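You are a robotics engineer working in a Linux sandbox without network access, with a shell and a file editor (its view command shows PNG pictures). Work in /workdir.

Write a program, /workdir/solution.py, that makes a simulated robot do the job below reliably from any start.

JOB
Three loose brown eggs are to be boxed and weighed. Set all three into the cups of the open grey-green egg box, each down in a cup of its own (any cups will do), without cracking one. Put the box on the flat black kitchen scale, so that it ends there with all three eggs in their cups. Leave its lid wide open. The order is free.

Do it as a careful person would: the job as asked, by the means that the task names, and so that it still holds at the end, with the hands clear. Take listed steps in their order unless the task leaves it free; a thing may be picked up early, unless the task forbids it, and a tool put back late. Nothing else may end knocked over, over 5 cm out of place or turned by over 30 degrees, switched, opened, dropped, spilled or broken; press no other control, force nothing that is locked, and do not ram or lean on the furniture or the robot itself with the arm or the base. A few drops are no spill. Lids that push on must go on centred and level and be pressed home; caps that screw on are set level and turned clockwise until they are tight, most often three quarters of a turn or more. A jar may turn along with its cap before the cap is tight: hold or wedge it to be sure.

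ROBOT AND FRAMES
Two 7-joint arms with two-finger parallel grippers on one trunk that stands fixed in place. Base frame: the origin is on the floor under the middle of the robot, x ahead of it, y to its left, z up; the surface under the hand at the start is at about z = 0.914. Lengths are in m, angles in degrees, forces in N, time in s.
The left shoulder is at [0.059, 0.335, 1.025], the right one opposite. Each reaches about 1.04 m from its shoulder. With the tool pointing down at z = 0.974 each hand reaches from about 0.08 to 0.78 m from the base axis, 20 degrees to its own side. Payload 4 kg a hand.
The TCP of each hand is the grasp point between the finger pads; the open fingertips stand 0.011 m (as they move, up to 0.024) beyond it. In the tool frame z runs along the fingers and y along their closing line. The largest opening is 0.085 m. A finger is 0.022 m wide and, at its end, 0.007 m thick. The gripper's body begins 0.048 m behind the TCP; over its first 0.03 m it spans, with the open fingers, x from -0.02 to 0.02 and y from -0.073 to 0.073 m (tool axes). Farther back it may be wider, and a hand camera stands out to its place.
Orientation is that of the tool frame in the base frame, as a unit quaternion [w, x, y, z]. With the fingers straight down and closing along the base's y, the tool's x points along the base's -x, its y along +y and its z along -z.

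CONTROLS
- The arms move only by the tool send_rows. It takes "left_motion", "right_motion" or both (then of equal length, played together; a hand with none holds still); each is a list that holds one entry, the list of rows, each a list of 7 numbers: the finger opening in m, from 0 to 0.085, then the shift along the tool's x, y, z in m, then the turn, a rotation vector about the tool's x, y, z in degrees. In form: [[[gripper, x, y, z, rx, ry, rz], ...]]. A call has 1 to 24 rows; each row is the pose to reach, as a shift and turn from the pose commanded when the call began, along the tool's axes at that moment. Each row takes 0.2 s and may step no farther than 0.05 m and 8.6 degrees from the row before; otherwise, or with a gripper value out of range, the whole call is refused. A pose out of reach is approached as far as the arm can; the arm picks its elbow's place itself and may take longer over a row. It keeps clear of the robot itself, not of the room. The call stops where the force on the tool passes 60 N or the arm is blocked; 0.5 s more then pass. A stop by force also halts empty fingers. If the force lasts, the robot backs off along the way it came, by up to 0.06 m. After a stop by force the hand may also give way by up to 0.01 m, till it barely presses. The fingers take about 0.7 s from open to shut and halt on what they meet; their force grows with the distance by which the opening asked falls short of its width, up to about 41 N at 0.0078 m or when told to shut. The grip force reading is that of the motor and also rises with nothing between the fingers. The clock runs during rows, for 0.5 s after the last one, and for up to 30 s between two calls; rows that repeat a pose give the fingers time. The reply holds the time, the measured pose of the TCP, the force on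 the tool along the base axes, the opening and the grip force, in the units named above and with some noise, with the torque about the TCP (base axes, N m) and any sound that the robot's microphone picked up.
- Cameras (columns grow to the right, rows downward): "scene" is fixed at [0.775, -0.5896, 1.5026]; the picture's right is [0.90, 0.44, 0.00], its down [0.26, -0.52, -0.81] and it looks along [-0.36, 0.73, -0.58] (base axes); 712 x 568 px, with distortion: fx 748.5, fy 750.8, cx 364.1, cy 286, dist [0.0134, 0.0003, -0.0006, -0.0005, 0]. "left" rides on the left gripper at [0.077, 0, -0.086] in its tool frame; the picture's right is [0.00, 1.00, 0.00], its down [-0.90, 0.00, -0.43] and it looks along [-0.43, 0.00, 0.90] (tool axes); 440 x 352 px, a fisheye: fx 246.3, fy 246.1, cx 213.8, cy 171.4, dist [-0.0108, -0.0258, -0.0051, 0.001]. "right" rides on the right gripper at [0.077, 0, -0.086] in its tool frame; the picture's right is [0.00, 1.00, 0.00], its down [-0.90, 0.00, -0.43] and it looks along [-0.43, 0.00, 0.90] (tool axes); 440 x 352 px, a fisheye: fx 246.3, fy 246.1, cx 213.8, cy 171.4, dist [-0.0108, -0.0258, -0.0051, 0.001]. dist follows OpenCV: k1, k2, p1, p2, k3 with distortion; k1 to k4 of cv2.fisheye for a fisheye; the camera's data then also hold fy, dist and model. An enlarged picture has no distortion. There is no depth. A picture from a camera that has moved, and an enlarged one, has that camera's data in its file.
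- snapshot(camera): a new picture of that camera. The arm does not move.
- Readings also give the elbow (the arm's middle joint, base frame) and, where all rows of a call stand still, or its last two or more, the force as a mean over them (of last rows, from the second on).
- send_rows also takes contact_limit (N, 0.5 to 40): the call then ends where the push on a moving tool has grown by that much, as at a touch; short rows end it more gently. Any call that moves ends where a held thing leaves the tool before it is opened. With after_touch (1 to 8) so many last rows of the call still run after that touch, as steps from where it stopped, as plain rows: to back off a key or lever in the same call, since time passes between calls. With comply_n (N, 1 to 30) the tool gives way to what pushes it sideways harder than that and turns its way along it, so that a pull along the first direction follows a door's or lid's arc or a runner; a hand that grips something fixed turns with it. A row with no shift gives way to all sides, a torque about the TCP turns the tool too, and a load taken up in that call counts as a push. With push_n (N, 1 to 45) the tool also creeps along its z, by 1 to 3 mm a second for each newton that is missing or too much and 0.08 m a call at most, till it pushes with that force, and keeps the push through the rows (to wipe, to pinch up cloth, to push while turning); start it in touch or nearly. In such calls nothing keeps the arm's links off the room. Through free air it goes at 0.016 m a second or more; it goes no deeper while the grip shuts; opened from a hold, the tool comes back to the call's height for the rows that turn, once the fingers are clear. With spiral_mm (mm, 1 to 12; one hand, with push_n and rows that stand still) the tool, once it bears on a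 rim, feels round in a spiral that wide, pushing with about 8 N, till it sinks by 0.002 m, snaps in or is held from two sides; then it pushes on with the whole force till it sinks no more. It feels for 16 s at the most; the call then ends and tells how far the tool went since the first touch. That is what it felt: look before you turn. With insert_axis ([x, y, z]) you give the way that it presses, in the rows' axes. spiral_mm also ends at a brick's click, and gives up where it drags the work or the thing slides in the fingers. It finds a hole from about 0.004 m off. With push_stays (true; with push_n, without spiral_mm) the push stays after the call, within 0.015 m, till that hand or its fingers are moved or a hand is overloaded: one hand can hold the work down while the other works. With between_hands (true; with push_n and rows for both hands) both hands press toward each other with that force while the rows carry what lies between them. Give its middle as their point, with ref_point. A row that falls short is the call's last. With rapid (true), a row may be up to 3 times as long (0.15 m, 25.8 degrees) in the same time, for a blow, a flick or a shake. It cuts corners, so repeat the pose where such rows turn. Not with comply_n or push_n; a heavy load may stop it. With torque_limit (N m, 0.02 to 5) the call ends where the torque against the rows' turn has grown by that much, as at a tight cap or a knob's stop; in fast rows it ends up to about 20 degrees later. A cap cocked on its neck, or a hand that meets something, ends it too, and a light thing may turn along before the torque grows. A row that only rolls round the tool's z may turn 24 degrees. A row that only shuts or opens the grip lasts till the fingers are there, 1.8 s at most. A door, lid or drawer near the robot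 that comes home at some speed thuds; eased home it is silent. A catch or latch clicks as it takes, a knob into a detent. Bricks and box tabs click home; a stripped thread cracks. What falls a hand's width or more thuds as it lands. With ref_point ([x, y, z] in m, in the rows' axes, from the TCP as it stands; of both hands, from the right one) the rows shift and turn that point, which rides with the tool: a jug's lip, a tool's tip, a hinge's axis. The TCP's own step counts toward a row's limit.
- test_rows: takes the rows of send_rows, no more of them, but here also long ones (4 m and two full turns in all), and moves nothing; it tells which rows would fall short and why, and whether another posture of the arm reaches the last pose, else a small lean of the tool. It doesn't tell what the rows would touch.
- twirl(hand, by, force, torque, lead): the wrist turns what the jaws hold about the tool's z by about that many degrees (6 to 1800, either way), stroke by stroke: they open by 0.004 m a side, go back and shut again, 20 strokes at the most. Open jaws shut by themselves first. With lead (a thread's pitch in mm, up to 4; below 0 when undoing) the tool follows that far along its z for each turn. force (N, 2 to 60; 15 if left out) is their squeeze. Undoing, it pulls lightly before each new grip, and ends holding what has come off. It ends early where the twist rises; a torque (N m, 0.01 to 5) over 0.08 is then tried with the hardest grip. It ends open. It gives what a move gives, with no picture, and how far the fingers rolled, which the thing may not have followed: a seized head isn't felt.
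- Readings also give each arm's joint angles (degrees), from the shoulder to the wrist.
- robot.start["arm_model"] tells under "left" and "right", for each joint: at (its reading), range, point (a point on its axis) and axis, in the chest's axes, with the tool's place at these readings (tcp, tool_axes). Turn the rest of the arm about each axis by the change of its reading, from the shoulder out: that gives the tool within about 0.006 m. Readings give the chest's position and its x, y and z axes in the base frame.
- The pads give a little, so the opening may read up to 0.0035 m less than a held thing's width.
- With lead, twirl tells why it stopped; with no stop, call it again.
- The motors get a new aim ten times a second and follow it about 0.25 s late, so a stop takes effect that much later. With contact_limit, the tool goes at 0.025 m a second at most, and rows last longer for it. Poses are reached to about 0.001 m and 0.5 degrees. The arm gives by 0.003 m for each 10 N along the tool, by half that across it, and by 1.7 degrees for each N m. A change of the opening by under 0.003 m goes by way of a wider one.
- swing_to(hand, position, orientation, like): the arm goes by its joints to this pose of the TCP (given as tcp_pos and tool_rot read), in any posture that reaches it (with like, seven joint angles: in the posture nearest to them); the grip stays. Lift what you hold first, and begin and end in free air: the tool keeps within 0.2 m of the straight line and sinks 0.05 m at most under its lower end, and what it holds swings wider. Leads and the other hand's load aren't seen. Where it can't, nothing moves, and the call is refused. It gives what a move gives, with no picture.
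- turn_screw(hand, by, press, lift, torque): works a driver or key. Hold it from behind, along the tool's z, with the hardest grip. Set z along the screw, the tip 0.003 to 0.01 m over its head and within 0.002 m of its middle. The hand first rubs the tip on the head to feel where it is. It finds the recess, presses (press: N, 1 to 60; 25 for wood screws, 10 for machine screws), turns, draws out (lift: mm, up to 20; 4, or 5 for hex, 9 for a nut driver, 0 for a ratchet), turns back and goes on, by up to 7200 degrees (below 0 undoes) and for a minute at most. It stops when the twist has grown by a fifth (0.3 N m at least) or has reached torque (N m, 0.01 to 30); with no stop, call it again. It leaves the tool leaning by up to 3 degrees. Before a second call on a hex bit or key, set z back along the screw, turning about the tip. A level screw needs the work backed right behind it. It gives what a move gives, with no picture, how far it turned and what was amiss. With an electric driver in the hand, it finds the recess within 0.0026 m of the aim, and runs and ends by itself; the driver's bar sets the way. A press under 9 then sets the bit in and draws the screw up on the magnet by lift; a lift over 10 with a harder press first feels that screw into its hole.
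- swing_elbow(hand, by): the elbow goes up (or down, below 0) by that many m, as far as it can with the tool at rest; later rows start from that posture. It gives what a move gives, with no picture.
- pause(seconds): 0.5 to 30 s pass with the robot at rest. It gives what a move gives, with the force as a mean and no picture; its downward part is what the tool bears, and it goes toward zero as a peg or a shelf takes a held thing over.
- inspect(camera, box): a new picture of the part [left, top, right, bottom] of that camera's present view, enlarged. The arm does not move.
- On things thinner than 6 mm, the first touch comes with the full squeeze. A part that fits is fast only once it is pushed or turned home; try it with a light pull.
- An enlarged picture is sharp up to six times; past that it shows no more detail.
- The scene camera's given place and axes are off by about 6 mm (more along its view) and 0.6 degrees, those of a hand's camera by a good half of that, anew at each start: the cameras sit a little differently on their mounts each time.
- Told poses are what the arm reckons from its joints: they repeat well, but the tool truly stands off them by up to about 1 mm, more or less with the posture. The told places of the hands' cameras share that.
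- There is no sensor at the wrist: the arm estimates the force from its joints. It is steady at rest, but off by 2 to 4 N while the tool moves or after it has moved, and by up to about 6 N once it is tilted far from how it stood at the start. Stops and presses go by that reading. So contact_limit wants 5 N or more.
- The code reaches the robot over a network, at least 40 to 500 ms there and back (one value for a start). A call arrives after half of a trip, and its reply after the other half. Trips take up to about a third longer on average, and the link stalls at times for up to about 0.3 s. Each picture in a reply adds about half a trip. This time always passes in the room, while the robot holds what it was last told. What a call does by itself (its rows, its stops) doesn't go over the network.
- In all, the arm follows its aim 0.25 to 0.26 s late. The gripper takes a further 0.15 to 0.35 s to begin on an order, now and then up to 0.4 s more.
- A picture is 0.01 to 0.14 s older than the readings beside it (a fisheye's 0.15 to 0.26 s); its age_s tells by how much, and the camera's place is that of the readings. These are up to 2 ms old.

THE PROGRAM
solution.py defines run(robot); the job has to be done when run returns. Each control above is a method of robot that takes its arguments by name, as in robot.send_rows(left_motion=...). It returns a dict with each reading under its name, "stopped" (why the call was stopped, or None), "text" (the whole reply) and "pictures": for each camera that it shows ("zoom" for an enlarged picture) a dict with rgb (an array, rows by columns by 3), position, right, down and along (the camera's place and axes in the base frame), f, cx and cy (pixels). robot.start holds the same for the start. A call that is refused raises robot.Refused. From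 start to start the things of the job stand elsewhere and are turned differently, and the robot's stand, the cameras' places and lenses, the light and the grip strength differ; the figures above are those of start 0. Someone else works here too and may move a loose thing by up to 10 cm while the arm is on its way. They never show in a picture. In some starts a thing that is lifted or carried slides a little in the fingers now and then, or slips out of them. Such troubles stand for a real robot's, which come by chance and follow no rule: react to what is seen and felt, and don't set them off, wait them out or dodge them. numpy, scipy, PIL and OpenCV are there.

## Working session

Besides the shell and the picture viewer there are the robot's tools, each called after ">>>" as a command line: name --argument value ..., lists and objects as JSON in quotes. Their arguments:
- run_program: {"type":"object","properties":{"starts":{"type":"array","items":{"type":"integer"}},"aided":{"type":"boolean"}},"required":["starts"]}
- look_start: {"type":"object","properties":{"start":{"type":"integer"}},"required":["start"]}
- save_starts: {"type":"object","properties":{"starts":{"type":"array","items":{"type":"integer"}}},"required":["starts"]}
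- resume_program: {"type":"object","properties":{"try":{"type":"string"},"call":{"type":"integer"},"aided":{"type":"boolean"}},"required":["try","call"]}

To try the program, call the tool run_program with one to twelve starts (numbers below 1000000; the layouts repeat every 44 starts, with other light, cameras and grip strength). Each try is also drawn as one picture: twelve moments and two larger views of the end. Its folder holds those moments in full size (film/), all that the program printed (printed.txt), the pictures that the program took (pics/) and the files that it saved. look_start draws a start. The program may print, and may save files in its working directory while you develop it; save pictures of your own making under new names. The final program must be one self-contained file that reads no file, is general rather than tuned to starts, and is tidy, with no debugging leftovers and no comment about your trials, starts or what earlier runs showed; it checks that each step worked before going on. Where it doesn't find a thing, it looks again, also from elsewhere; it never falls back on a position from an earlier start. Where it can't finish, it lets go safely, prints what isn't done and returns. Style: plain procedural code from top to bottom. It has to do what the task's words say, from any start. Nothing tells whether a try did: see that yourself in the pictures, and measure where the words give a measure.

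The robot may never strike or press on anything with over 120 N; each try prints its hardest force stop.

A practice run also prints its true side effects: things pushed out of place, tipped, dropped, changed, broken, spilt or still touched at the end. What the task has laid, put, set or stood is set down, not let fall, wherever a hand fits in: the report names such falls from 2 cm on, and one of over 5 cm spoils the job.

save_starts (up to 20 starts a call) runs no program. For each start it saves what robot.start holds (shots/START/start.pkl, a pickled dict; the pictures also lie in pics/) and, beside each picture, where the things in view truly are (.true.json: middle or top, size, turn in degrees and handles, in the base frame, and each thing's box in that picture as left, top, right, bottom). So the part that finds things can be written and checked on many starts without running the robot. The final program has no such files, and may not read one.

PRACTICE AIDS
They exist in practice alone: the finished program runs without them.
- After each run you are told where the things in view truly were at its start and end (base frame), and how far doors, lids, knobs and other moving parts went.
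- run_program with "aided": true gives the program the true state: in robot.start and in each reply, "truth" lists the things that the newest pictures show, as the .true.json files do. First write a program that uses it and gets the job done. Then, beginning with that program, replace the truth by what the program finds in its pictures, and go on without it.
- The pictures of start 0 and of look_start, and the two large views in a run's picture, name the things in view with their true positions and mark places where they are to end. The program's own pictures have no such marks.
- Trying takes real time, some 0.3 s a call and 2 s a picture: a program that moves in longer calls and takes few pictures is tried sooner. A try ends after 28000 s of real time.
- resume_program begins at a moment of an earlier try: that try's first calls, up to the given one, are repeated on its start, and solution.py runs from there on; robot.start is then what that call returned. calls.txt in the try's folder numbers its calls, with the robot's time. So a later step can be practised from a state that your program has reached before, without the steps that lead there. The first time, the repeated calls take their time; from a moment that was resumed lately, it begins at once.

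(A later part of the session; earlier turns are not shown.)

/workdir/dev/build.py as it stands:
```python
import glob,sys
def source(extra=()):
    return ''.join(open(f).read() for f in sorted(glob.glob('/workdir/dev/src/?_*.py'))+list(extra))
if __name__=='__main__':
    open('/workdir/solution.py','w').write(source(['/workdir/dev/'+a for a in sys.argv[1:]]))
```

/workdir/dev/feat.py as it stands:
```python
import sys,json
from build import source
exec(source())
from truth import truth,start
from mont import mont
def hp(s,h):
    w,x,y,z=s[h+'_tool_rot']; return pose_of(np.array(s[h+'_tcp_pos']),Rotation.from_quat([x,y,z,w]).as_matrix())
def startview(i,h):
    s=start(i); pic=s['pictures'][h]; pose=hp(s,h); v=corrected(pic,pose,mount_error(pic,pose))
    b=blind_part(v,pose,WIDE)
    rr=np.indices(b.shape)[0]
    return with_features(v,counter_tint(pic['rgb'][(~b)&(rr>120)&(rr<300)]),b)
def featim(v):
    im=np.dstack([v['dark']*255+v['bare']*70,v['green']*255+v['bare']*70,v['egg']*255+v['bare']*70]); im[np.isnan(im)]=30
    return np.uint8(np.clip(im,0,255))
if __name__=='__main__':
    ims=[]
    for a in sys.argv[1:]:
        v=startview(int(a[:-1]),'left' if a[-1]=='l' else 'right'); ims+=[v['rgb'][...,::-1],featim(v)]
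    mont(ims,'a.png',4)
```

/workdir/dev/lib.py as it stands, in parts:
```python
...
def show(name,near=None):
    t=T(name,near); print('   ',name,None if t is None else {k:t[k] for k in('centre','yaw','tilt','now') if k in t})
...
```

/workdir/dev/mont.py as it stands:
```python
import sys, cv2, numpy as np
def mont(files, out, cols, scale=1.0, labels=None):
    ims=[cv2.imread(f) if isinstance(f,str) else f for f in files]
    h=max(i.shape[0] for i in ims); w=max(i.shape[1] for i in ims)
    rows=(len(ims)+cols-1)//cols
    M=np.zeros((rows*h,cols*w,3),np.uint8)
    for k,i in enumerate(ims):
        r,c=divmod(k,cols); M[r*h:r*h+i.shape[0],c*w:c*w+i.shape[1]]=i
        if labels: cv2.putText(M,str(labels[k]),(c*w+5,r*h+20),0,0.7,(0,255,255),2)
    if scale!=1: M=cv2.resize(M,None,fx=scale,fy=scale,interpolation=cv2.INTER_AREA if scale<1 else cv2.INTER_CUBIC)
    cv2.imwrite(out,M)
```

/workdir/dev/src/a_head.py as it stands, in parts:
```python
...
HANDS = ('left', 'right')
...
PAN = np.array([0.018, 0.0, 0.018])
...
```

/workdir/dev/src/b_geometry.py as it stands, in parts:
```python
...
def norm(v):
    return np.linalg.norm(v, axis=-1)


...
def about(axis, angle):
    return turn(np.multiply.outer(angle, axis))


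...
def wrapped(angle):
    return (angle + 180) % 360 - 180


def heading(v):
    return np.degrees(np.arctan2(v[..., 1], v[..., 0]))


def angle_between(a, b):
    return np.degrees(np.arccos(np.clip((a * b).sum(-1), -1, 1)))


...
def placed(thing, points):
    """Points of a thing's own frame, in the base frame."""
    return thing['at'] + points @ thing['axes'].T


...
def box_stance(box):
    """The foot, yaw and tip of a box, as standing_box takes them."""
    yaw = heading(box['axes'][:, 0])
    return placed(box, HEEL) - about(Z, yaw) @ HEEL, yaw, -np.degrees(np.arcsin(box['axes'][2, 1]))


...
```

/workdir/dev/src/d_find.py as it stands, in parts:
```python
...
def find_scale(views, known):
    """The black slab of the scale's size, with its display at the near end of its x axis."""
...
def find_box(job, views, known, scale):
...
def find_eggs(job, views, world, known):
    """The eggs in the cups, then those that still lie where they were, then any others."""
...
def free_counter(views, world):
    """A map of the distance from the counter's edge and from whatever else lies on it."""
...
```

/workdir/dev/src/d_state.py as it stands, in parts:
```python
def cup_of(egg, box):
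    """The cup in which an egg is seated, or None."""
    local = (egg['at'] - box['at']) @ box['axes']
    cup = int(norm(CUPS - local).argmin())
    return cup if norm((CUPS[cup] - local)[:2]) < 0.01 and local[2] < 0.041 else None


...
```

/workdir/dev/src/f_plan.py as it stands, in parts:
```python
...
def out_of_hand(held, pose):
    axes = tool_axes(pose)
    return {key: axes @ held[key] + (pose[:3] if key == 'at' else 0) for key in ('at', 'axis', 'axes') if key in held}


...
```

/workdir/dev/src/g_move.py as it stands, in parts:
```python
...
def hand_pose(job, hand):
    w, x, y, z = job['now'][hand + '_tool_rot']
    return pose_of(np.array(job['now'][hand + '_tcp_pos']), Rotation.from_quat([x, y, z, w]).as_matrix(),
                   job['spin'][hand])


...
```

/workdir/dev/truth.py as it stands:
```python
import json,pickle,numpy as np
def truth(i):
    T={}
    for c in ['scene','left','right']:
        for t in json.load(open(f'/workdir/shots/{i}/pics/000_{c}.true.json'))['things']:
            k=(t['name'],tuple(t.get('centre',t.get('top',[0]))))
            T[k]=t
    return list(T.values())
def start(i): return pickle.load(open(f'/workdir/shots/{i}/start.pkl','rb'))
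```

```bash
cd /workdir/dev; cat > log.py <<'E'


# ======== development logging
import pickle as _pickle, time as _time, traceback as _tb, functools as _ft
np.set_printoptions(suppress=True, linewidth=220, precision=3)
_S = dict(truth={}, clock=0, n=0, depth=0, last=[])


def _note_truth(r):
    if 'clock' in r: _S['clock'] = r['clock']
    T = r.get('truth')
    if T:
        _S['last'] = T
        for t in T:
            if t['name'] != 'egg': _S['truth'][t['name']] = t


class _Tap:
    def __init__(self, robot):
        self.robot, self.start, self.Refused = robot, robot.start, robot.Refused
        self.file = open('log.pkl', 'wb') if not getattr(robot, 'replay', False) else None
        self.dump('start', {}, robot.start)

    def dump(self, name, kw, r):
        _note_truth(r)
        if self.file:
            _pickle.dump((name, kw, dict(r)), self.file); self.file.flush()

    def __getattr__(self, name):
        def call(**kw):
            r = getattr(self.robot, name)(**kw)
            _S['n'] += 1
            self.dump(name, kw, r)
            if r.get('stopped'): _p('   STOP', str(r['stopped'])[:70])
            return r
        return call


def _p(*a):
    print(f"[{_S['n']} {_S['clock']:.0f}s]", *a, flush=True)


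def _mm(v): return np.round(1000 * np.asarray(v), 1).tolist()


def _egg(e):
    if not e: return 'None'
    s = f"{e['at'].round(3).tolist()} ax{e['axis'].round(1).tolist()} m{e.get('match', 0):.2f}"
    T = [t for t in _S['last'] if t['name'] == 'egg']
    if T:
        t = min(T, key=lambda t: norm(t['centre'] - e['at']))
        a = about(Z, t['yaw']) @ about(X, t['tilt']) @ Z
        s += f" err{np.round(1000 * (e['at'] + 0.003 * e['axis'] - t['centre'])).astype(int).tolist()} {angle_between(a, e['axis']):.0f}d"
    return s


def _box(b):
    if not b: return 'None'
    foot, yaw, tip = box_stance(b)
    s = f"{foot.round(3).tolist()} y{yaw:.0f} t{tip:.0f} m{b.get('match', 0):.2f}"
    t = _S['truth'].get('egg box')
    if t and t in _S['last']:
        s += f" err{np.round(1000 * (placed(b, 0.017 * Z) - t['centre'])).astype(int).tolist()} y{wrapped(yaw - t['yaw']):.0f} t{tip - t['tilt']:.0f}"
    return s


def _scale(b):
    if not b: return 'None'
    s = f"{b['at'].round(3).tolist()} y{heading(b['axes'][:, 0]):.0f} m{b.get('match', 0):.2f}"
    t = _S['truth'].get('kitchen scale pan')
    if t: s += f" err{np.round(1000 * (placed(b, PAN) - t['top'])).astype(int).tolist()}"
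    return s


def _plan(p):
    if not p: return 'None'
    return f"{'egg' if 'egg' in p else 'box'} {p['hand']} final={p['final']} cost {p['cost']:.1f} grip {p['grip']['pose'].round(2).tolist()} place {p['place']['pose'].round(2).tolist()} cup {p['place'].get('cup')}"


def _wrap(name, show):
    f = globals()[name]

    @_ft.wraps(f)
    def g(*a, **k):
        t = _time.process_time()
        r = f(*a, **k)
        s = show(r, *a)
        if s is not None: _p(name, f'({_time.process_time() - t:.0f}s)', s)
        return r
    globals()[name] = g


def _hand(job, hand):
    n = job['now']
    return f"gap {1000 * n[hand + '_finger_gap']:.1f} F {n[hand + '_grasp_force']} w {n[hand + '_wrist_force']}"


def _world(job):
    w = job['world']
    return f"\n     scale {_scale(w['scale'])}\n     box {_box(w['box'])}" + ''.join(f"\n     egg {_egg(e)} cup {cup_of(e, w['box']) if w['box'] else None}" for e in w['eggs'])


_wrap('survey', lambda r, job: f"{r} {_world(job)}")
_wrap('next_plan', lambda r, job: _plan(r))
_wrap('look_at_egg', lambda r, job, hand, egg: _egg(r))
_wrap('look_at_held_egg', lambda r, job, hand, view: f"{r} {_egg(out_of_hand(job['holding'][hand], hand_pose(job, hand)))} in hand {_mm(job['holding'][hand]['at'])} {_hand(job, hand)}")
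_wrap('grip_egg', lambda r, job, hand, width: f"{r} {_hand(job, hand)}")
_wrap('lower', lambda r, job, hand, poses, gap, short: f"{r} off {_mm((hand_pose(job, hand) - poses[-1])[:3])} {_hand(job, hand)}")
_wrap('take_box', lambda r, job, plan: f"{_plan(r)}\n     {_box(job['world']['box'])} {_hand(job, plan['hand'])}")
_wrap('take_egg', lambda r, job, plan: f"{_plan(r)}")
_wrap('carry_box', lambda r, job, hand, *a: f"{r and r['pose'].round(3).tolist()} {_box(out_of_hand(job['holding'][hand], hand_pose(job, hand)))}")
_wrap('carry_egg', lambda r, job, hand, *a: f"{r and (r['pose'].round(3).tolist(), r.get('cup'))} box {_box(job['world']['box'])}")
_wrap('set_box_down', lambda r, *a: f"{r}")
_wrap('set_egg_down', lambda r, *a: f"{r}")
_wrap('free_hand', lambda r, *a: '!!')
_wrap('drive', lambda r, job, hand, poses, *a: None if r else f"short {(hand_pose(job, hand) - poses[-1]).round(3).tolist()}")
_run = run


def run(robot):
    try:
        _run(_Tap(robot))
    except Exception:
        _tb.print_exc(); print(_tb.format_exc())
E
cat > replay.py <<'E'
"""python replay.py 012 : replays the recorded replies of a try against the present source, as far as the calls agree in kind."""
import sys,glob,pickle
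from build import source
def load(n):
    d=glob.glob(f'/workdir/runs/{int(n):03d}_*')[0]; f=open(glob.glob(d+'/**/log.pkl',recursive=True)[0],'rb'); L=[]
    while True:
        try: L.append(pickle.load(f))
        except EOFError: return L
class Diverged(BaseException): pass
class Replay:
    replay=True
    class Refused(Exception): pass
    def __init__(s,L): s.L=L; s.start=L[0][2]; s.i=0
    def __getattr__(s,name):
        def call(**kw):
            s.i+=1
            if s.i>=len(s.L) or s.L[s.i][0]!=name: raise Diverged(f'{s.i} {name}')
            return s.L[s.i][2]
        return call
if __name__=='__main__':
    G={}; exec(source(['/workdir/dev/log.py']),G)
    G['run'](Replay(load(sys.argv[1])))
E
python - <<'E'
# quick offline smoke test of the detection code on start pictures
import sys,time; sys.path.insert(0,'/workdir/dev')
import os; os.chdir('/workdir/dev')
exec(open('feat.py').read().split("if __name__")[0])
close_ups=lambda job,views,c,r: views
np.set_printoptions(suppress=True,precision=3,linewidth=200)
for i in (0,5):
    views=[startview(i,h) for h in HANDS]
    t=time.time(); sc=find_scale(views,None); print('scale',sc and (sc['at'],sc['match']),time.time()-t)
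    t=time.time(); b=find_box(None,views,None,sc); print('box',b and (box_stance(b),placed(b,0.017*Z),b['match']),time.time()-t)
    w=dict(scale=sc,box=b,eggs=[])
    t=time.time(); es=find_eggs(None,views,w,[]); print([(e['at'],e['axis'],e['match']) for e in es],time.time()-t)
    print([(t['name'],t.get('centre'),t.get('yaw')) for t in truth(i) if t['name'] in('egg','egg box','kitchen scale')])
    free_counter(views,w)
E
```

```text
scale (array([0.663, 0.23 , 0.914]), np.float64(0.47504329476684826)) 0.48677682876586914
box ((array([ 0.7  , -0.041,  0.915]), np.float64(73.43180301706096), np.float64(14.552028217664155)), array([ 0.695, -0.039,  0.942]), np.float64(0.5427465585060729)) 0.17598795890808105
[(array([ 0.514, -0.096,  0.933]), array([ 0.939,  0.318, -0.128]), np.float64(0.9036196491774321)), (array([0.536, 0.111, 0.933]), array([-0.797,  0.594, -0.115]), np.float64(0.8676905452251524)), (array([ 0.384, -0.201,  0.933]), array([ 0.361,  0.922, -0.142]), np.float64(0.8691584839674121))] 1.7690577507019043
[('egg', [0.518, -0.094, 0.934], 111.0), ('egg box', [0.696, -0.039, 0.943], 74.0), ('egg', [0.534, 0.113, 0.933], 66.0), ('egg', [0.386, -0.197, 0.933], -9.0), ('kitchen scale', [0.655, 0.23, 0.923], -90.0)]
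scale (array([0.749, 0.234, 0.914]), np.float64(0.7011765052826984)) 0.22054338455200195
box ((array([ 0.562, -0.289,  0.911]), np.float64(-96.55973415246272), np.float64(16.49284861165994)), array([ 0.568, -0.291,  0.938]), np.float64(0.4296347439656636)) 0.3334474563598633
[(array([0.688, 0.072, 0.938]), array([-0.049, -0.011,  0.999]), np.float64(0.9229314428134207)), (array([ 0.478, -0.059,  0.934]), array([ 0.144, -0.967, -0.211]), np.float64(0.7522085461916234)), (array([ 0.496, -0.009,  0.933]), array([-0.59 , -0.769, -0.247]), np.float64(0.7215706231410498))] 2.858715057373047
[('egg', [0.494, -0.012, 0.933], -22.0), ('egg box', [0.567, -0.29, 0.943], -97.0), ('egg', [0.688, 0.072, 0.941], 18.0), ('egg', [0.479, -0.063, 0.933], -161.0), ('kitchen scale', [0.755, 0.23, 0.923], -90.0)]
```

```bash
cd /workdir/dev; python build.py log.py; python -c "import ast;ast.parse(open('/workdir/solution.py').read())"
```

```text
(no output)
```

>>> run_program --starts '[0]' --aided true

```text
start 0: the program ran to its end; ended at 137 s after 92 calls; force stops 0; side effects: none; picture: runs/012_start0/film.png
truly, at the start (base frame, m): egg middle [0.518, -0.094, 0.934], turned 111.0 degrees; egg box middle [0.696, -0.039, 0.943], turned 74.0 degrees; egg middle [0.534, 0.113, 0.933], turned 66.0 degrees; egg middle [0.386, -0.197, 0.933], turned -9.0 degrees; kitchen scale pan top [0.673, 0.23, 0.932], turned -90.0 degrees; kitchen scale tare button middle [0.569, 0.175, 0.933], slid to -0.0 (shut 0.0, open 0.002); tea towel middle [0.399, 0.31, 0.917], its own corners [[0.304, 0.172, 0.915], [0.31, 0.171, 0.917], [0.31, 0.181, 0.918], [0.307, 0.182, 0.919]], 26% lying open; egg box lid middle [0.587, -0.007, 0.935], turned to 150.0 degrees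 (shut 0.0, open 150.0); kitchen scale middle [0.655, 0.23, 0.923], turned -90.0 degrees; skimmer middle [0.715, -0.385, 0.923], turned 1.0 degrees; oven glove middle [0.699, 0.471, 0.928], turned 5.0 degrees
truly, at the end (base frame, m): egg middle [0.682, 0.169, 0.963], turned -94.0 degrees; egg box middle [0.673, 0.225, 0.949], turned -106.0 degrees; egg middle [0.662, 0.28, 0.962], turned 51.0 degrees; egg middle [0.711, 0.267, 0.963], turned -130.0 degrees; kitchen scale pan top [0.673, 0.23, 0.932], turned -90.0 degrees; kitchen scale tare button middle [0.569, 0.175, 0.933], slid to -0.0 (shut 0.0, open 0.002); tea towel middle [0.399, 0.31, 0.917], its own corners [[0.304, 0.172, 0.915], [0.31, 0.171, 0.917], [0.31, 0.181, 0.918], [0.307, 0.182, 0.919]], 26% lying open
truly, parts that move: kitchen scale tare button slides from 0 (shut) to 2 (open) mm: -0 at the start, -0 to -0 on the way, -0 at the end; egg box lid turns from 0 (shut) to 150 (open) degrees: 150 at the start, 150 to 150 on the way, 150 at the end; tomato ketchup bottle flip lid turns from 0 (shut) to 150 (open) degrees: -0 at the start, -0 to -0 on the way, -0 at the end; dial turns from 0 (shut) to 355 (open) degrees: 0 at the start, 0 to 0 on the way, 0 at the end
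, -0.1, 0.94, 41.34, 15.07, 20.04] place [0.68, 0.18, 0.99, 36.02, -20.58, 150.27] cup 5
[64 95s] look_at_held_egg (0s) True [0.687, 0.173, 1.037] ax[-0.0, -0.0, -1.0] m0.00 err[1, 0, 3] 3d in hand [0.9, -0.1, 12.9] gap 40.0 F 7.4 w [1.0, -2.6, -2.5]
[64 95s] carry_egg (0s) ([0.678, 0.177, 0.988, 36.562, -20.661, 150.529], np.int64(5)) box [0.674, 0.227, 0.929] y-104 t-1 m0.57 err[1, 0, -3] y1 t-1
[66 98s] lower (0s) True off [0.5, -0.6, 0.5] gap 40.0 F 7.4 w [0.8, -1.8, -1.1]
[68 101s] set_egg_down (0s) True
[73 106s] survey (1s) True 
     scale [0.661, 0.232, 0.914] y-0 m0.38 err[6, 2, 0]
     box [0.675, 0.227, 0.927] y-105 t-0 m0.46 err[2, 2, -5] y-0 t-0
     egg [0.666, 0.281, 0.96] ax[-0.0, 0.0, -1.0] m0.79 err[4, 1, -5] 25d cup 0
     egg [0.686, 0.172, 0.963] ax[0.0, -0.0, -1.0] m0.88 err[4, 3, -3] 5d cup 5
     egg [0.384, -0.201, 0.933] ax[0.4, 0.9, -0.1] m0.76 err[-1, -1, 0] 160d cup None
[73 106s] next_plan (0s) egg left final=True cost 5.1 grip [0.39, -0.19, 0.94, -16.28, -40.88, 248.29] place [0.71, 0.27, 0.99, 40.58, 10.78, 194.88] cup 3
[75 112s] look_at_egg (0s) [0.384, -0.201, 0.933] ax[0.4, 0.9, -0.2] m0.95 err[-1, -1, -1] 158d
[77 116s] lower (0s) True off [-0.2, 0.2, -0.2] gap 59.2 F 0.0 w [2.6, 0.9, 0.5]
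[79 118s] grip_egg (0s) True gap 40.3 F 8.4 w [2.5, 0.9, 0.6]
[80 120s] take_egg (0s) egg left final=True cost 4.8 grip [0.39, -0.19, 0.94, -16.53, -40.78, 247.93] place [0.71, 0.27, 0.99, 42.11, 11.18, 194.88] cup 3
[83 126s] look_at_held_egg (0s) True [0.713, 0.268, 1.035] ax[0.2, 0.1, 1.0] m0.00 err[0, 0, -2] 18d in hand [-1.0, 0.2, 12.6] gap 40.3 F 8.6 w [-0.2, -4.0, -0.4]
[83 126s] carry_egg (0s) ([0.708, 0.27, 0.986, 41.023, 11.126, 195.174], np.int64(3)) box [0.677, 0.229, 0.927] y-105 t-0 m0.32 err[4, 4, -6] y0 t-0
[85 129s]    STOP stopped in row 7 (left hand): the force on the tool changed by as much
[85 129s] drive (0s) short [0.001, -0.001, 0.004, 0.066, 0.02, -0.009]
[85 129s] lower (0s) True off [0.6, -0.9, 4.3] gap 40.3 F 9.3 w [-0.2, -2.0, 0.6]
[87 132s] set_egg_down (0s) True
[92 136s] survey (1s) True 
     scale [0.661, 0.232, 0.914] y-0 m0.38 err[6, 2, 0]
     box [0.679, 0.228, 0.93] y-105 t-4 m0.38 err[5, 3, -5] y1 t-4
     egg [0.667, 0.282, 0.96] ax[0.1, 0.0, -1.0] m0.74 err[5, 2, -5] 21d cup 0
     egg [0.714, 0.269, 0.956] ax[-0.0, -0.0, 1.0] m0.92 err[3, 2, -4] 3d cup 3
     egg [0.687, 0.172, 0.963] ax[0.1, -0.0, -1.0] m0.91 err[5, 3, -3] 9d cup 5
The box is on the scale with all three eggs in their cups.
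```

View /workdir/runs/012_start0/film.png

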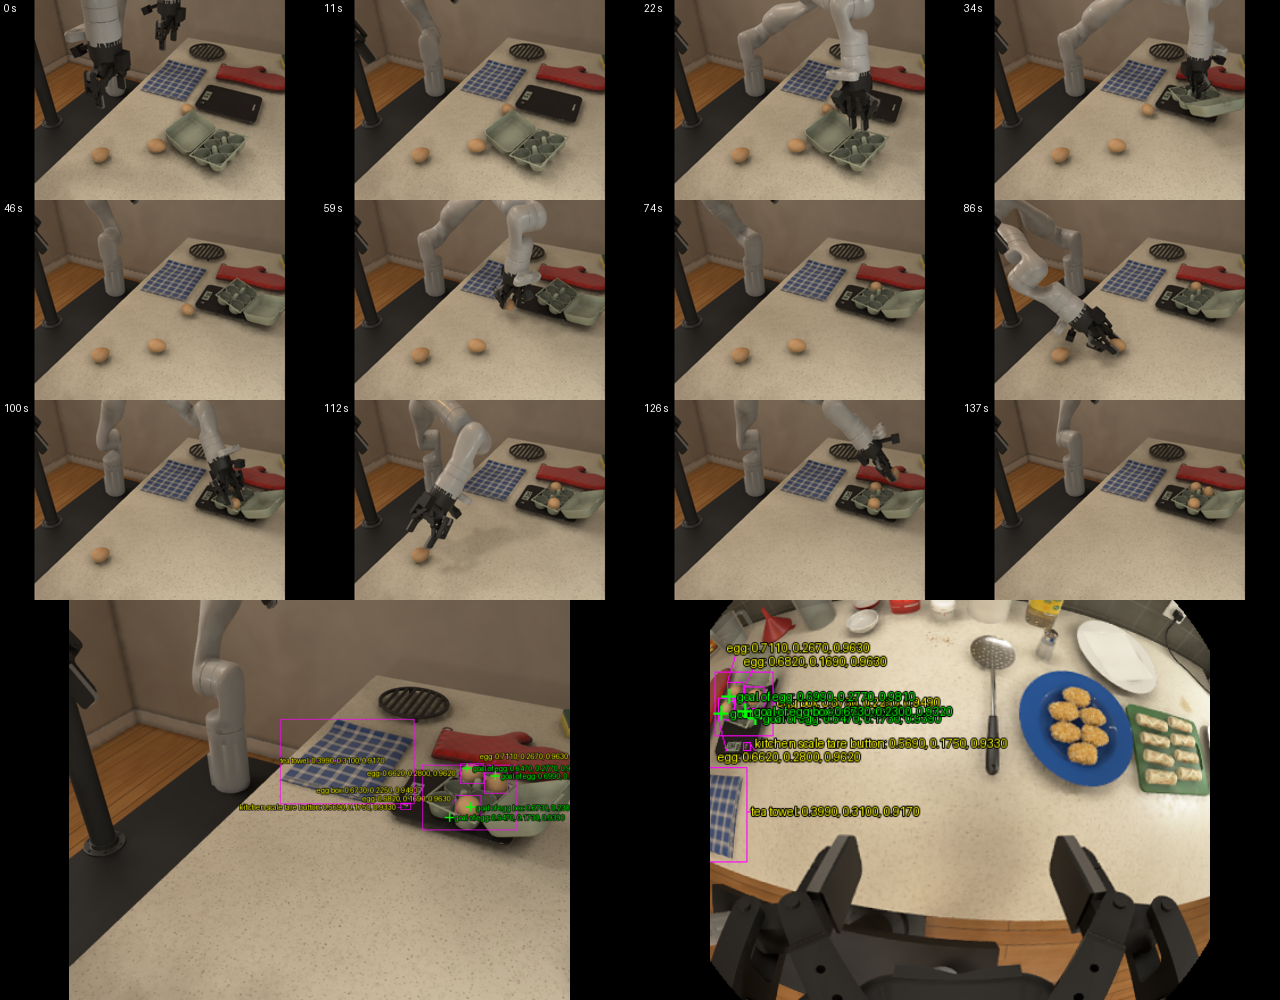

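```bash
cd /workdir/runs/012_start0; head -c 6500 printed.txt; ls . pics | head -80; du -sh .
```

```text
[16 13s] survey (3s) True 
     scale [0.657, 0.228, 0.914] y0 m0.49 err[2, -2, 0]
     box [0.701, -0.041, 0.915] y74 t15 m0.47 err[-1, 0, -2] y-0 t-1
     egg [0.514, -0.096, 0.934] ax[0.9, 0.3, -0.1] m0.69 err[-1, -1, 0] 5d cup None
     egg [0.537, 0.111, 0.933] ax[-0.8, 0.6, -0.2] m0.79 err[0, 0, -1] 159d cup None
     egg [0.384, -0.201, 0.933] ax[0.4, 0.9, -0.1] m0.76 err[-1, -1, 0] 160d cup None
[16 13s] next_plan (0s) box left final=True cost 1.4 grip [0.69, -0.04, 0.96, 11.65, -11.91, 72.52] place [0.68, 0.23, 0.97, 2.07, 7.73, 255.0] cup None
[21 26s] lower (0s) True off [-0.3, -0.1, -0.6] gap 28.5 F 0.0 w [0.4, -0.9, -0.8]
[23 28s] take_box (0s) box left final=True cost 0.8 grip [0.69, -0.04, 0.96, 13.68, -11.82, 72.64] place [0.68, 0.23, 0.97, 2.07, 7.73, 255.0] cup None
     [0.703, -0.04, 0.914] y74 t17 m0.53 err[1, 0, -42] y-0 t1 gap 17.3 F 40.5 w [0.2, -1.4, -1.4]
[26 36s] carry_box (0s) [0.675, 0.225, 0.972, 1.194, 7.824, 254.949] [0.676, 0.229, 0.971] y-105 t-1 m0.00 err[1, 1, -2] y-0 t-2
[28 38s] lower (0s) True off [0.4, -0.3, -0.6] gap 17.3 F 41.4 w [-1.0, -1.5, -0.3]
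[30 41s] set_box_down (0s) True
[35 46s] survey (1s) True 
     scale [0.662, 0.23, 0.914] y0 m0.40 err[7, 0, 0]
     box [0.673, 0.228, 0.931] y-105 t17 m0.43 err[0, 1, -3] y-0 t1
     egg [0.514, -0.096, 0.934] ax[0.9, 0.3, -0.1] m0.69 err[-1, -1, 0] 5d cup None
     egg [0.537, 0.111, 0.933] ax[-0.8, 0.6, -0.2] m0.79 err[0, 0, -1] 159d cup None
     egg [0.384, -0.201, 0.933] ax[0.4, 0.9, -0.1] m0.76 err[-1, -1, 0] 160d cup None
[35 46s] next_plan (0s) egg left final=True cost 6.6 grip [0.54, 0.11, 0.95, -4.0, 9.17, 144.83] place [0.63, 0.18, 0.99, 24.14, 41.37, 239.74] cup 2
[37 51s] look_at_egg (0s) [0.537, 0.111, 0.933] ax[-0.8, 0.6, -0.2] m0.96 err[1, 0, -1] 159d
[39 55s] lower (0s) True off [0.3, -0.8, 1.0] gap 59.2 F 0.0 w [0.8, -1.1, -0.5]
[41 58s] grip_egg (0s) True gap 40.8 F 12.1 w [0.8, -0.9, -0.6]
[42 59s] take_egg (1s) egg left final=True cost 6.7 grip [0.54, 0.11, 0.95, -8.07, 5.91, 143.77] place [0.66, 0.29, 0.99, -0.22, -47.33, 89.74] cup 0
[44 62s] look_at_held_egg (0s) True [0.662, 0.28, 1.04] ax[-0.0, 0.4, -0.9] m0.00 err[0, -1, 1] 44d in hand [-0.3, 0.0, 13.1] gap 40.8 F 11.9 w [2.9, 0.6, -1.9]
[44 62s] carry_egg (0s) ([0.662, 0.285, 0.99, -0.292, -36.388, 89.54], np.int64(0)) box [0.673, 0.227, 0.931] y-105 t17 m0.57 err[-1, 0, -2] y-0 t1
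[46 67s] lower (0s) True off [0.1, 0.9, 0.5] gap 40.8 F 12.1 w [1.6, 0.8, -0.3]
[48 69s] set_egg_down (0s) True
[53 74s] survey (1s) True 
     scale [0.662, 0.23, 0.914] y0 m0.40 err[7, 0, 0]
     box [0.675, 0.228, 0.927] y-105 t-0 m0.42 err[2, 1, -5] y0 t-0
     egg [0.666, 0.283, 0.96] ax[-0.0, 0.0, -1.0] m0.80 err[4, 1, -5] 25d cup 0
     egg [0.514, -0.096, 0.934] ax[0.9, 0.3, -0.1] m0.69 err[-1, -1, 0] 5d cup None
     egg [0.384, -0.201, 0.933] ax[0.4, 0.9, -0.1] m0.76 err[-1, -1, 0] 160d cup None
[53 74s] next_plan (0s) egg left final=True cost 2.1 grip [0.51, -0.1, 0.94, 41.32, 15.12, 20.1] place [0.68, 0.18, 0.99, 35.93, -20.52, 150.27] cup 5
[56 81s] look_at_egg (0s) [0.513, -0.096, 0.934] ax[0.9, 0.3, -0.1] m0.96 err[-2, -1, 0] 5d
[58 85s] lower (0s) True off [0.2, 0.1, -0.4] gap 59.2 F 0.0 w [-1.0, -3.6, -0.3]
[60 88s] grip_egg (0s) True gap 40.0 F 7.1 w [-1.3, -3.5, -0.4]
[61 89s] take_egg (0s) egg left final=True cost 1.6 grip [0.5, -0.1, 0.94, 41.34, 15.07, 20.04] place [0.68, 0.18, 0.99, 36.02, -20.58, 150.27] cup 5
[64 95s] look_at_held_egg (0s) True [0.687, 0.173, 1.037] ax[-0.0, -0.0, -1.0] m0.00 err[1, 0, 3] 3d in hand [0.9, -0.1, 12.9] gap 40.0 F 7.4 w [1.0, -2.6, -2.5]
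[64 95s] carry_egg (0s) ([0.678, 0.177, 0.988, 36.562, -20.661, 150.529], np.int64(5)) box [0.674, 0.227, 0.929] y-104 t-1 m0.57 err[1, 0, -3] y1 t-1
[66 98s] lower (0s) True off [0.5, -0.6, 0.5] gap 40.0 F 7.4 w [0.8, -1.8, -1.1]
[68 101s] set_egg_down (0s) True
[73 106s] survey (1s) True 
     scale [0.661, 0.232, 0.914] y-0 m0.38 err[6, 2, 0]
     box [0.675, 0.227, 0.927] y-105 t-0 m0.46 err[2, 2, -5] y-0 t-0
     egg [0.666, 0.281, 0.96] ax[-0.0, 0.0, -1.0] m0.79 err[4, 1, -5] 25d cup 0
     egg [0.686, 0.172, 0.963] ax[0.0, -0.0, -1.0] m0.88 err[4, 3, -3] 5d cup 5
     egg [0.384, -0.201, 0.933] ax[0.4, 0.9, -0.1] m0.76 err[-1, -1, 0] 160d cup None
[73 106s] next_plan (0s) egg left final=True cost 5.1 grip [0.39, -0.19, 0.94, -16.28, -40.88, 248.29] place [0.71, 0.27, 0.99, 40.58, 10.78, 194.88] cup 3
[75 112s] look_at_egg (0s) [0.384, -0.201, 0.933] ax[0.4, 0.9, -0.2] m0.95 err[-1, -1, -1] 158d
[77 116s] lower (0s) True off [-0.2, 0.2, -0.2] gap 59.2 F 0.0 w [2.6, 0.9, 0.5]
[79 118s] grip_egg (0s) True gap 40.3 F 8.4 w [2.5, 0.9, 0.6]
[80 120s] take_egg (0s) egg left final=True cost 4.8 grip [0.39, -0.19, 0.94, -16.53, -40.78, 247.93] place [0.71, 0.27, 0.99, 42.11, 11.18, 194.88] cup 3
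[83 126s] look_at_held_egg (0s) True [0.713, 0.268, 1.035] ax[0.2, 0.1, 1.0] m0.00 err[0, 0, -2] 18d in hand [-1.0, 0.2, 12.6] gap 40.3 F 8.6 w [-0.2, -4.0, -0.4]
[83 126s] carry_egg (0s) ([0.708, 0.27, 0.986, 41.023, 11.126, 195.174], np.int64(3)) box [0.677, 0.229, 0.927] y-105 t-0 m0.32 err[4, 4, -6] y0 t-0
[85 129s]    STOP stopped in row 7 (left hand): the force on the tool changed by as much
[85 129s] drive (0s) short [0.001, -0.001, 0.004, 0.066, 0.02, -0.009]
[85 129s] lower (0s) True off [0.6, -0.9, 4.3] gap 40.3 F 9.3 w [-0.2, -2.0, 0.6]
[87 132s] set_egg_down (0s) True
[92 136s] survey (1s) True 
     scale [0.661, 0.232, 0.914] y-0 m0.38 err[6, 2, 0]
     box [0.679, 0.228, 0.93] y-105 t-4 m0.38 err[5, 3, -5] y1 t-4
     egg [0.667, 0.282, 0.96] ax[0.1, 0.0, -1.0] m0.74 err[5, 2, -5] 21d cup 0
     egg [0.714, 0.269, 0.956] ax[-0.0, -0.0, 1.0] m0.92 err[3, 2, -4] 3d cup 3
     egg [0.687, 0.172, 0.963] ax[0.1, -0.0, -1.0] m0.91 err[5, 3, -3] 9d cup 5
The box is on the scale with all three eggs in their cups.
.:
calls.txt
film
film.png
pics
printed.txt
solution.py

pics:
000_left.json
000_left.png
000_right.json
000_right.png
000_scene.json
000_scene.png
007_left.json
007_left.png
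008_zoom.json
008_zoom.png
009_right.json
009_right.png
010_zoom.json
010_zoom.png
011_zoom.json
011_zoom.png
012_zoom.json
012_zoom.png
013_zoom.json
013_zoom.png
014_zoom.json
014_zoom.png
015_zoom.json
015_zoom.png
017_zoom.json
017_zoom.png
018_zoom.json
018_zoom.png
019_zoom.json
019_zoom.png
021_left.json
021_left.png
032_left.json
032_left.png
040_left.json
040_left.png
041_right.json
041_right.png
042_zoom.json
042_zoom.png
043_zoom.json
043_zoom.png
045_left.json
045_left.png
054_left.json
054_left.png
062_left.json
062_left.png
063_right.json
063_right.png
064_zoom.json
064_zoom.png
065_zoom.json
065_zoom.png
069_left.json
069_left.png
079_left.json
079_left.png
087_left.json
087_left.png
088_right.json
088_right.png
089_zoom.json
089_zoom.png
090_zoom.json
090_zoom.png
093_left.json
093_left.png
103_left.json
103_left.png
110_left.json
15M	.
```

```bash
cd /workdir; find / -name "log.pkl" 2>/dev/null; ls; cat dev/mont.py; cd runs/012_start0; ls pics/*.png | tr '\n' ' '; python - <<'E'
import sys,cv2,glob
sys.path.insert(0,'/workdir/dev')
from mont import mont
fs=sorted(glob.glob('pics/*.png'))
fs=[f for f in fs if not f.startswith('pics/000')]
ims=[cv2.resize(cv2.imread(f),(330,264)) for f in fs[:20]]
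mont(ims,'/workdir/dev/a.png',5)
E
cat pics/007_left.json; head -30 calls.txt
```

```text
/workdir/runs/008_start6/log.pkl
/workdir/runs/009_start6/log.pkl
dev
pics
runs
shots
solution.py
start0
import sys, cv2, numpy as np
def mont(files, out, cols, scale=1.0, labels=None):
    ims=[cv2.imread(f) if isinstance(f,str) else f for f in files]
    h=max(i.shape[0] for i in ims); w=max(i.shape[1] for i in ims)
    rows=(len(ims)+cols-1)//cols
    M=np.zeros((rows*h,cols*w,3),np.uint8)
    for k,i in enumerate(ims):
        r,c=divmod(k,cols); M[r*h:r*h+i.shape[0],c*w:c*w+i.shape[1]]=i
        if labels: cv2.putText(M,str(labels[k]),(c*w+5,r*h+20),0,0.7,(0,255,255),2)
    if scale!=1: M=cv2.resize(M,None,fx=scale,fy=scale,interpolation=cv2.INTER_AREA if scale<1 else cv2.INTER_CUBIC)
    cv2.imwrite(out,M)
pics/000_left.png pics/000_right.png pics/000_scene.png pics/007_left.png pics/008_zoom.png pics/009_right.png pics/010_zoom.png pics/011_zoom.png pics/012_zoom.png pics/013_zoom.png pics/014_zoom.png pics/015_zoom.png pics/017_zoom.png pics/018_zoom.png pics/019_zoom.png pics/021_left.png pics/032_left.png pics/040_left.png pics/041_right.png pics/042_zoom.png pics/043_zoom.png pics/045_left.png pics/054_left.png pics/062_left.png pics/063_right.png pics/064_zoom.png pics/065_zoom.png pics/069_left.png pics/079_left.png pics/087_left.png pics/088_right.png pics/089_zoom.png pics/090_zoom.png pics/093_left.png pics/103_left.png pics/110_left.png pics/111_right.png pics/112_zoom.png pics/113_zoom.png {"position": [0.3857, 0.1167, 1.4154], "right": [-0.4224, -0.9064, -0.0038], "down": [-0.8826, 0.4122, -0.2265], "along": [0.2068, -0.0922, -0.9741], "f": 246.3, "cx": 213.8, "cy": 171.4, "fy": 246.1, "dist": [-0.0108, -0.0258, -0.0051, 0.001], "model": "fisheye", "age_s": 0.238}1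 5.0 s send_rows
2 6.2 s send_rows
3 11.2 s send_rows
4 12.8 s send_rows
5 12.8 s snapshot
6 13.0 s inspect
7 13.2 s snapshot
8 13.3 s inspect
9 14.1 s inspect
10 14.2 s inspect
11 15.8 s inspect
12 15.9 s inspect
13 16.2 s inspect
14 16.3 s inspect
15 16.6 s inspect
16 16.7 s inspect
17 20.8 s send_rows
18 20.9 s snapshot
19 22.5 s send_rows
20 23.6 s send_rows
21 26.0 s send_rows
22 27.2 s send_rows
23 28.5 s send_rows
24 33.7 s send_rows
25 35.5 s send_rows
26 35.5 s snapshot
27 37.0 s send_rows
28 38.3 s send_rows
29 39.5 s send_rows
30 41.2 s send_rows
```

View /workdir/dev/a.png

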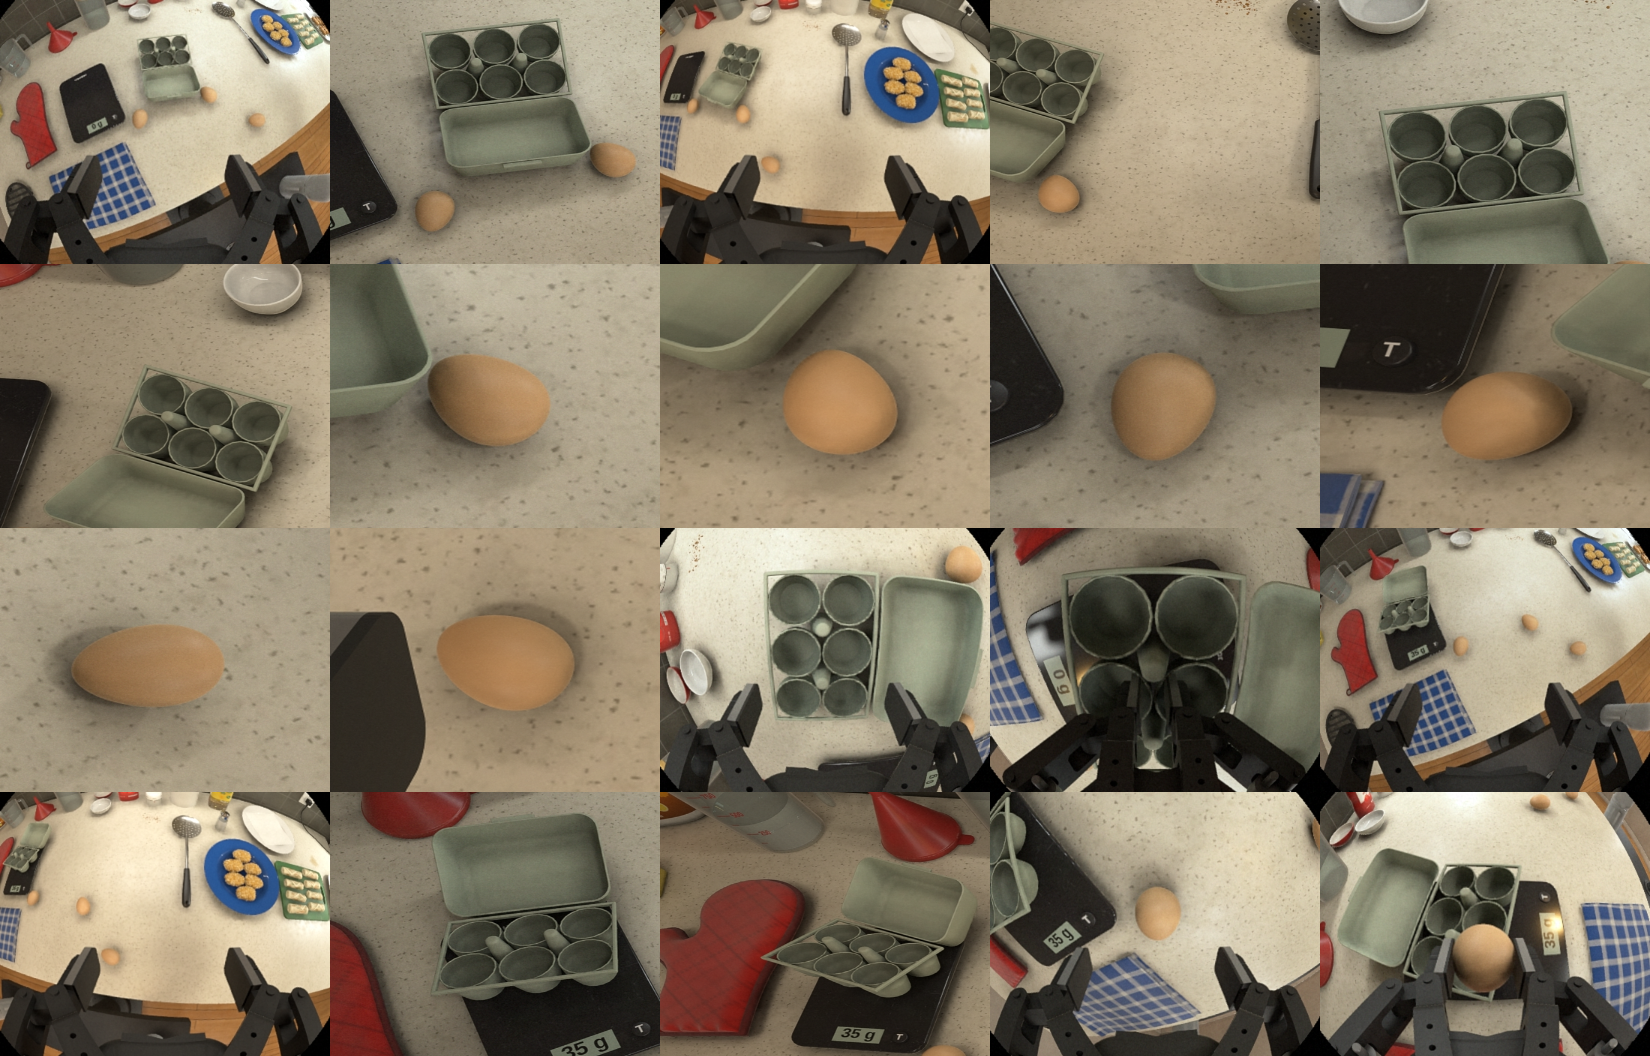

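```bash
cd /workdir/dev; python - <<'E'
import re
s=open('log.py').read()
s=s.replace("""            _pickle.dump((name, kw, dict(r)), self.file); self.file.flush()""",
"""            r = dict(r, pictures={k: {a: b for a, b in v.items() if a != 'rgb'} for k, v in r.get('pictures', {}).items()})
            _pickle.dump((name, kw, r), self.file); self.file.flush()""")
open('log.py','w').write(s)
s=open('replay.py').read()
s=s.replace("""    while True:
        try: L.append(pickle.load(f))
        except EOFError: return L
""","""    while True:
        try: L.append(pickle.load(f))
        except EOFError: break
    files=[f for f in sorted(glob.glob(d+'/pics/*.png'))]
    for name,kw,r in L:
        for k in sorted(r['pictures']):
            f=files.pop(0); assert f.endswith(k+'.png'),(f,k)
            r['pictures'][k]['rgb']=cv2.imread(f)[...,::-1].copy(); r['pictures'][k]['file']=f
    return L
""").replace("import sys,glob,pickle","import sys,glob,pickle,cv2")
open('replay.py','w').write(s)
import cv2
from mont import mont
d='/workdir/runs/012_start0/pics/'
mont([d+f for f in ('079_left.png','103_left.png','110_left.png','112_zoom.png','113_zoom.png','089_zoom.png')],'a.png',3)
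E
ls -la /workdir/runs/008_start6/log.pkl
```

```text
-rw-r--r-- 1 agent agent 5276 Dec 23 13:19 /workdir/runs/008_start6/log.pkl
```

View /workdir/dev/a.png

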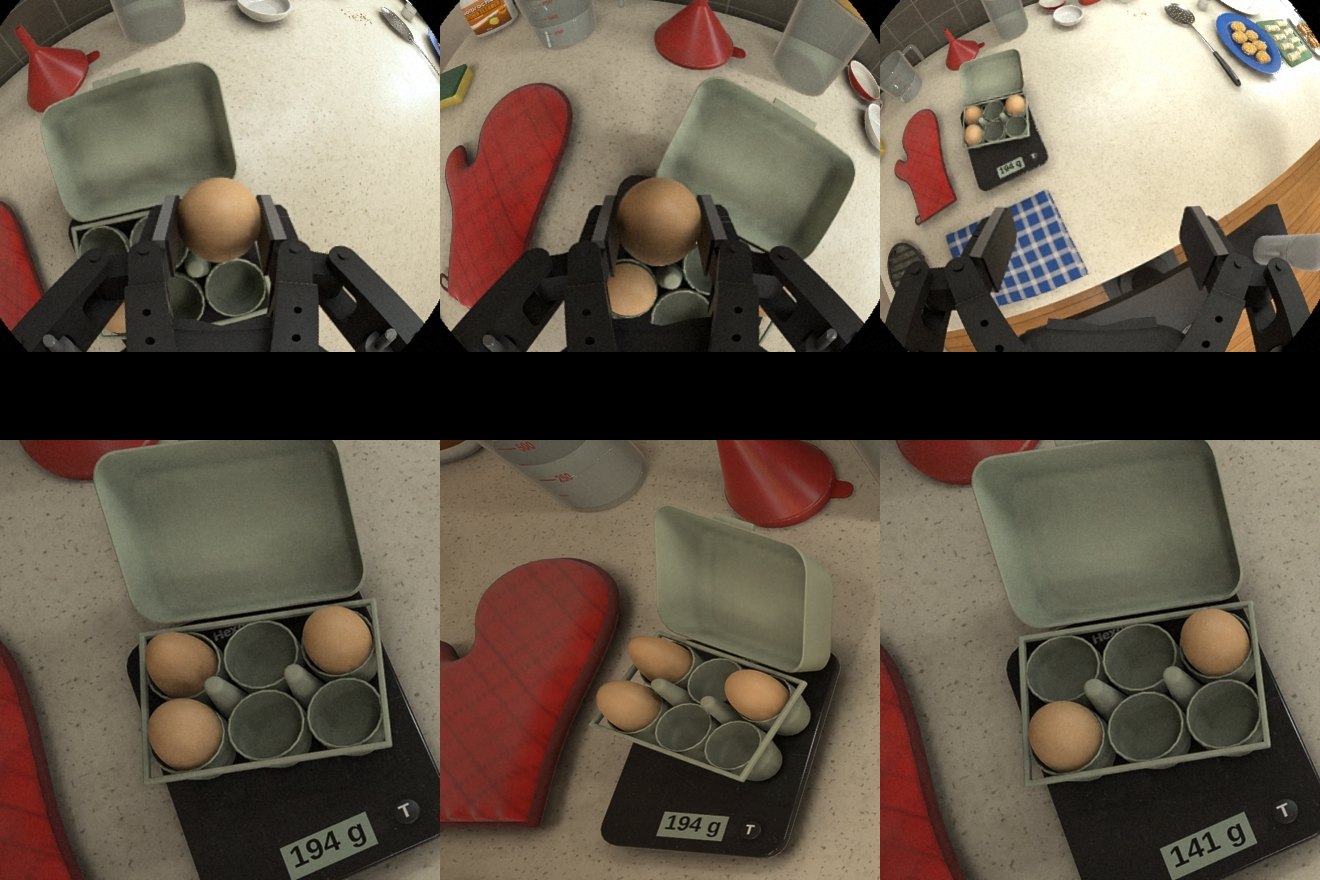

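```bash
cd /workdir/dev; python - <<'E'
s=open('log.py').read()
s=s.replace("""    print(f"[{_S['n']} {_S['clock']:.0f}s]", *a, flush=True)""","""    print(f"[{_S['n']} {_S['clock']:.0f}s]", *a, flush=True, file=_S.get('out'))""")
s=s.replace("""        self.dump('start', {}, robot.start)""","""        if self.file: _S['out'] = open('log.txt', 'w')
        self.dump('start', {}, robot.start)""")
s=s.replace("_tb.print_exc(); print(_tb.format_exc())","print(_tb.format_exc()[-900:])")
open('log.py','w').write(s)
E
python build.py log.py
```

```text
(no output)
```

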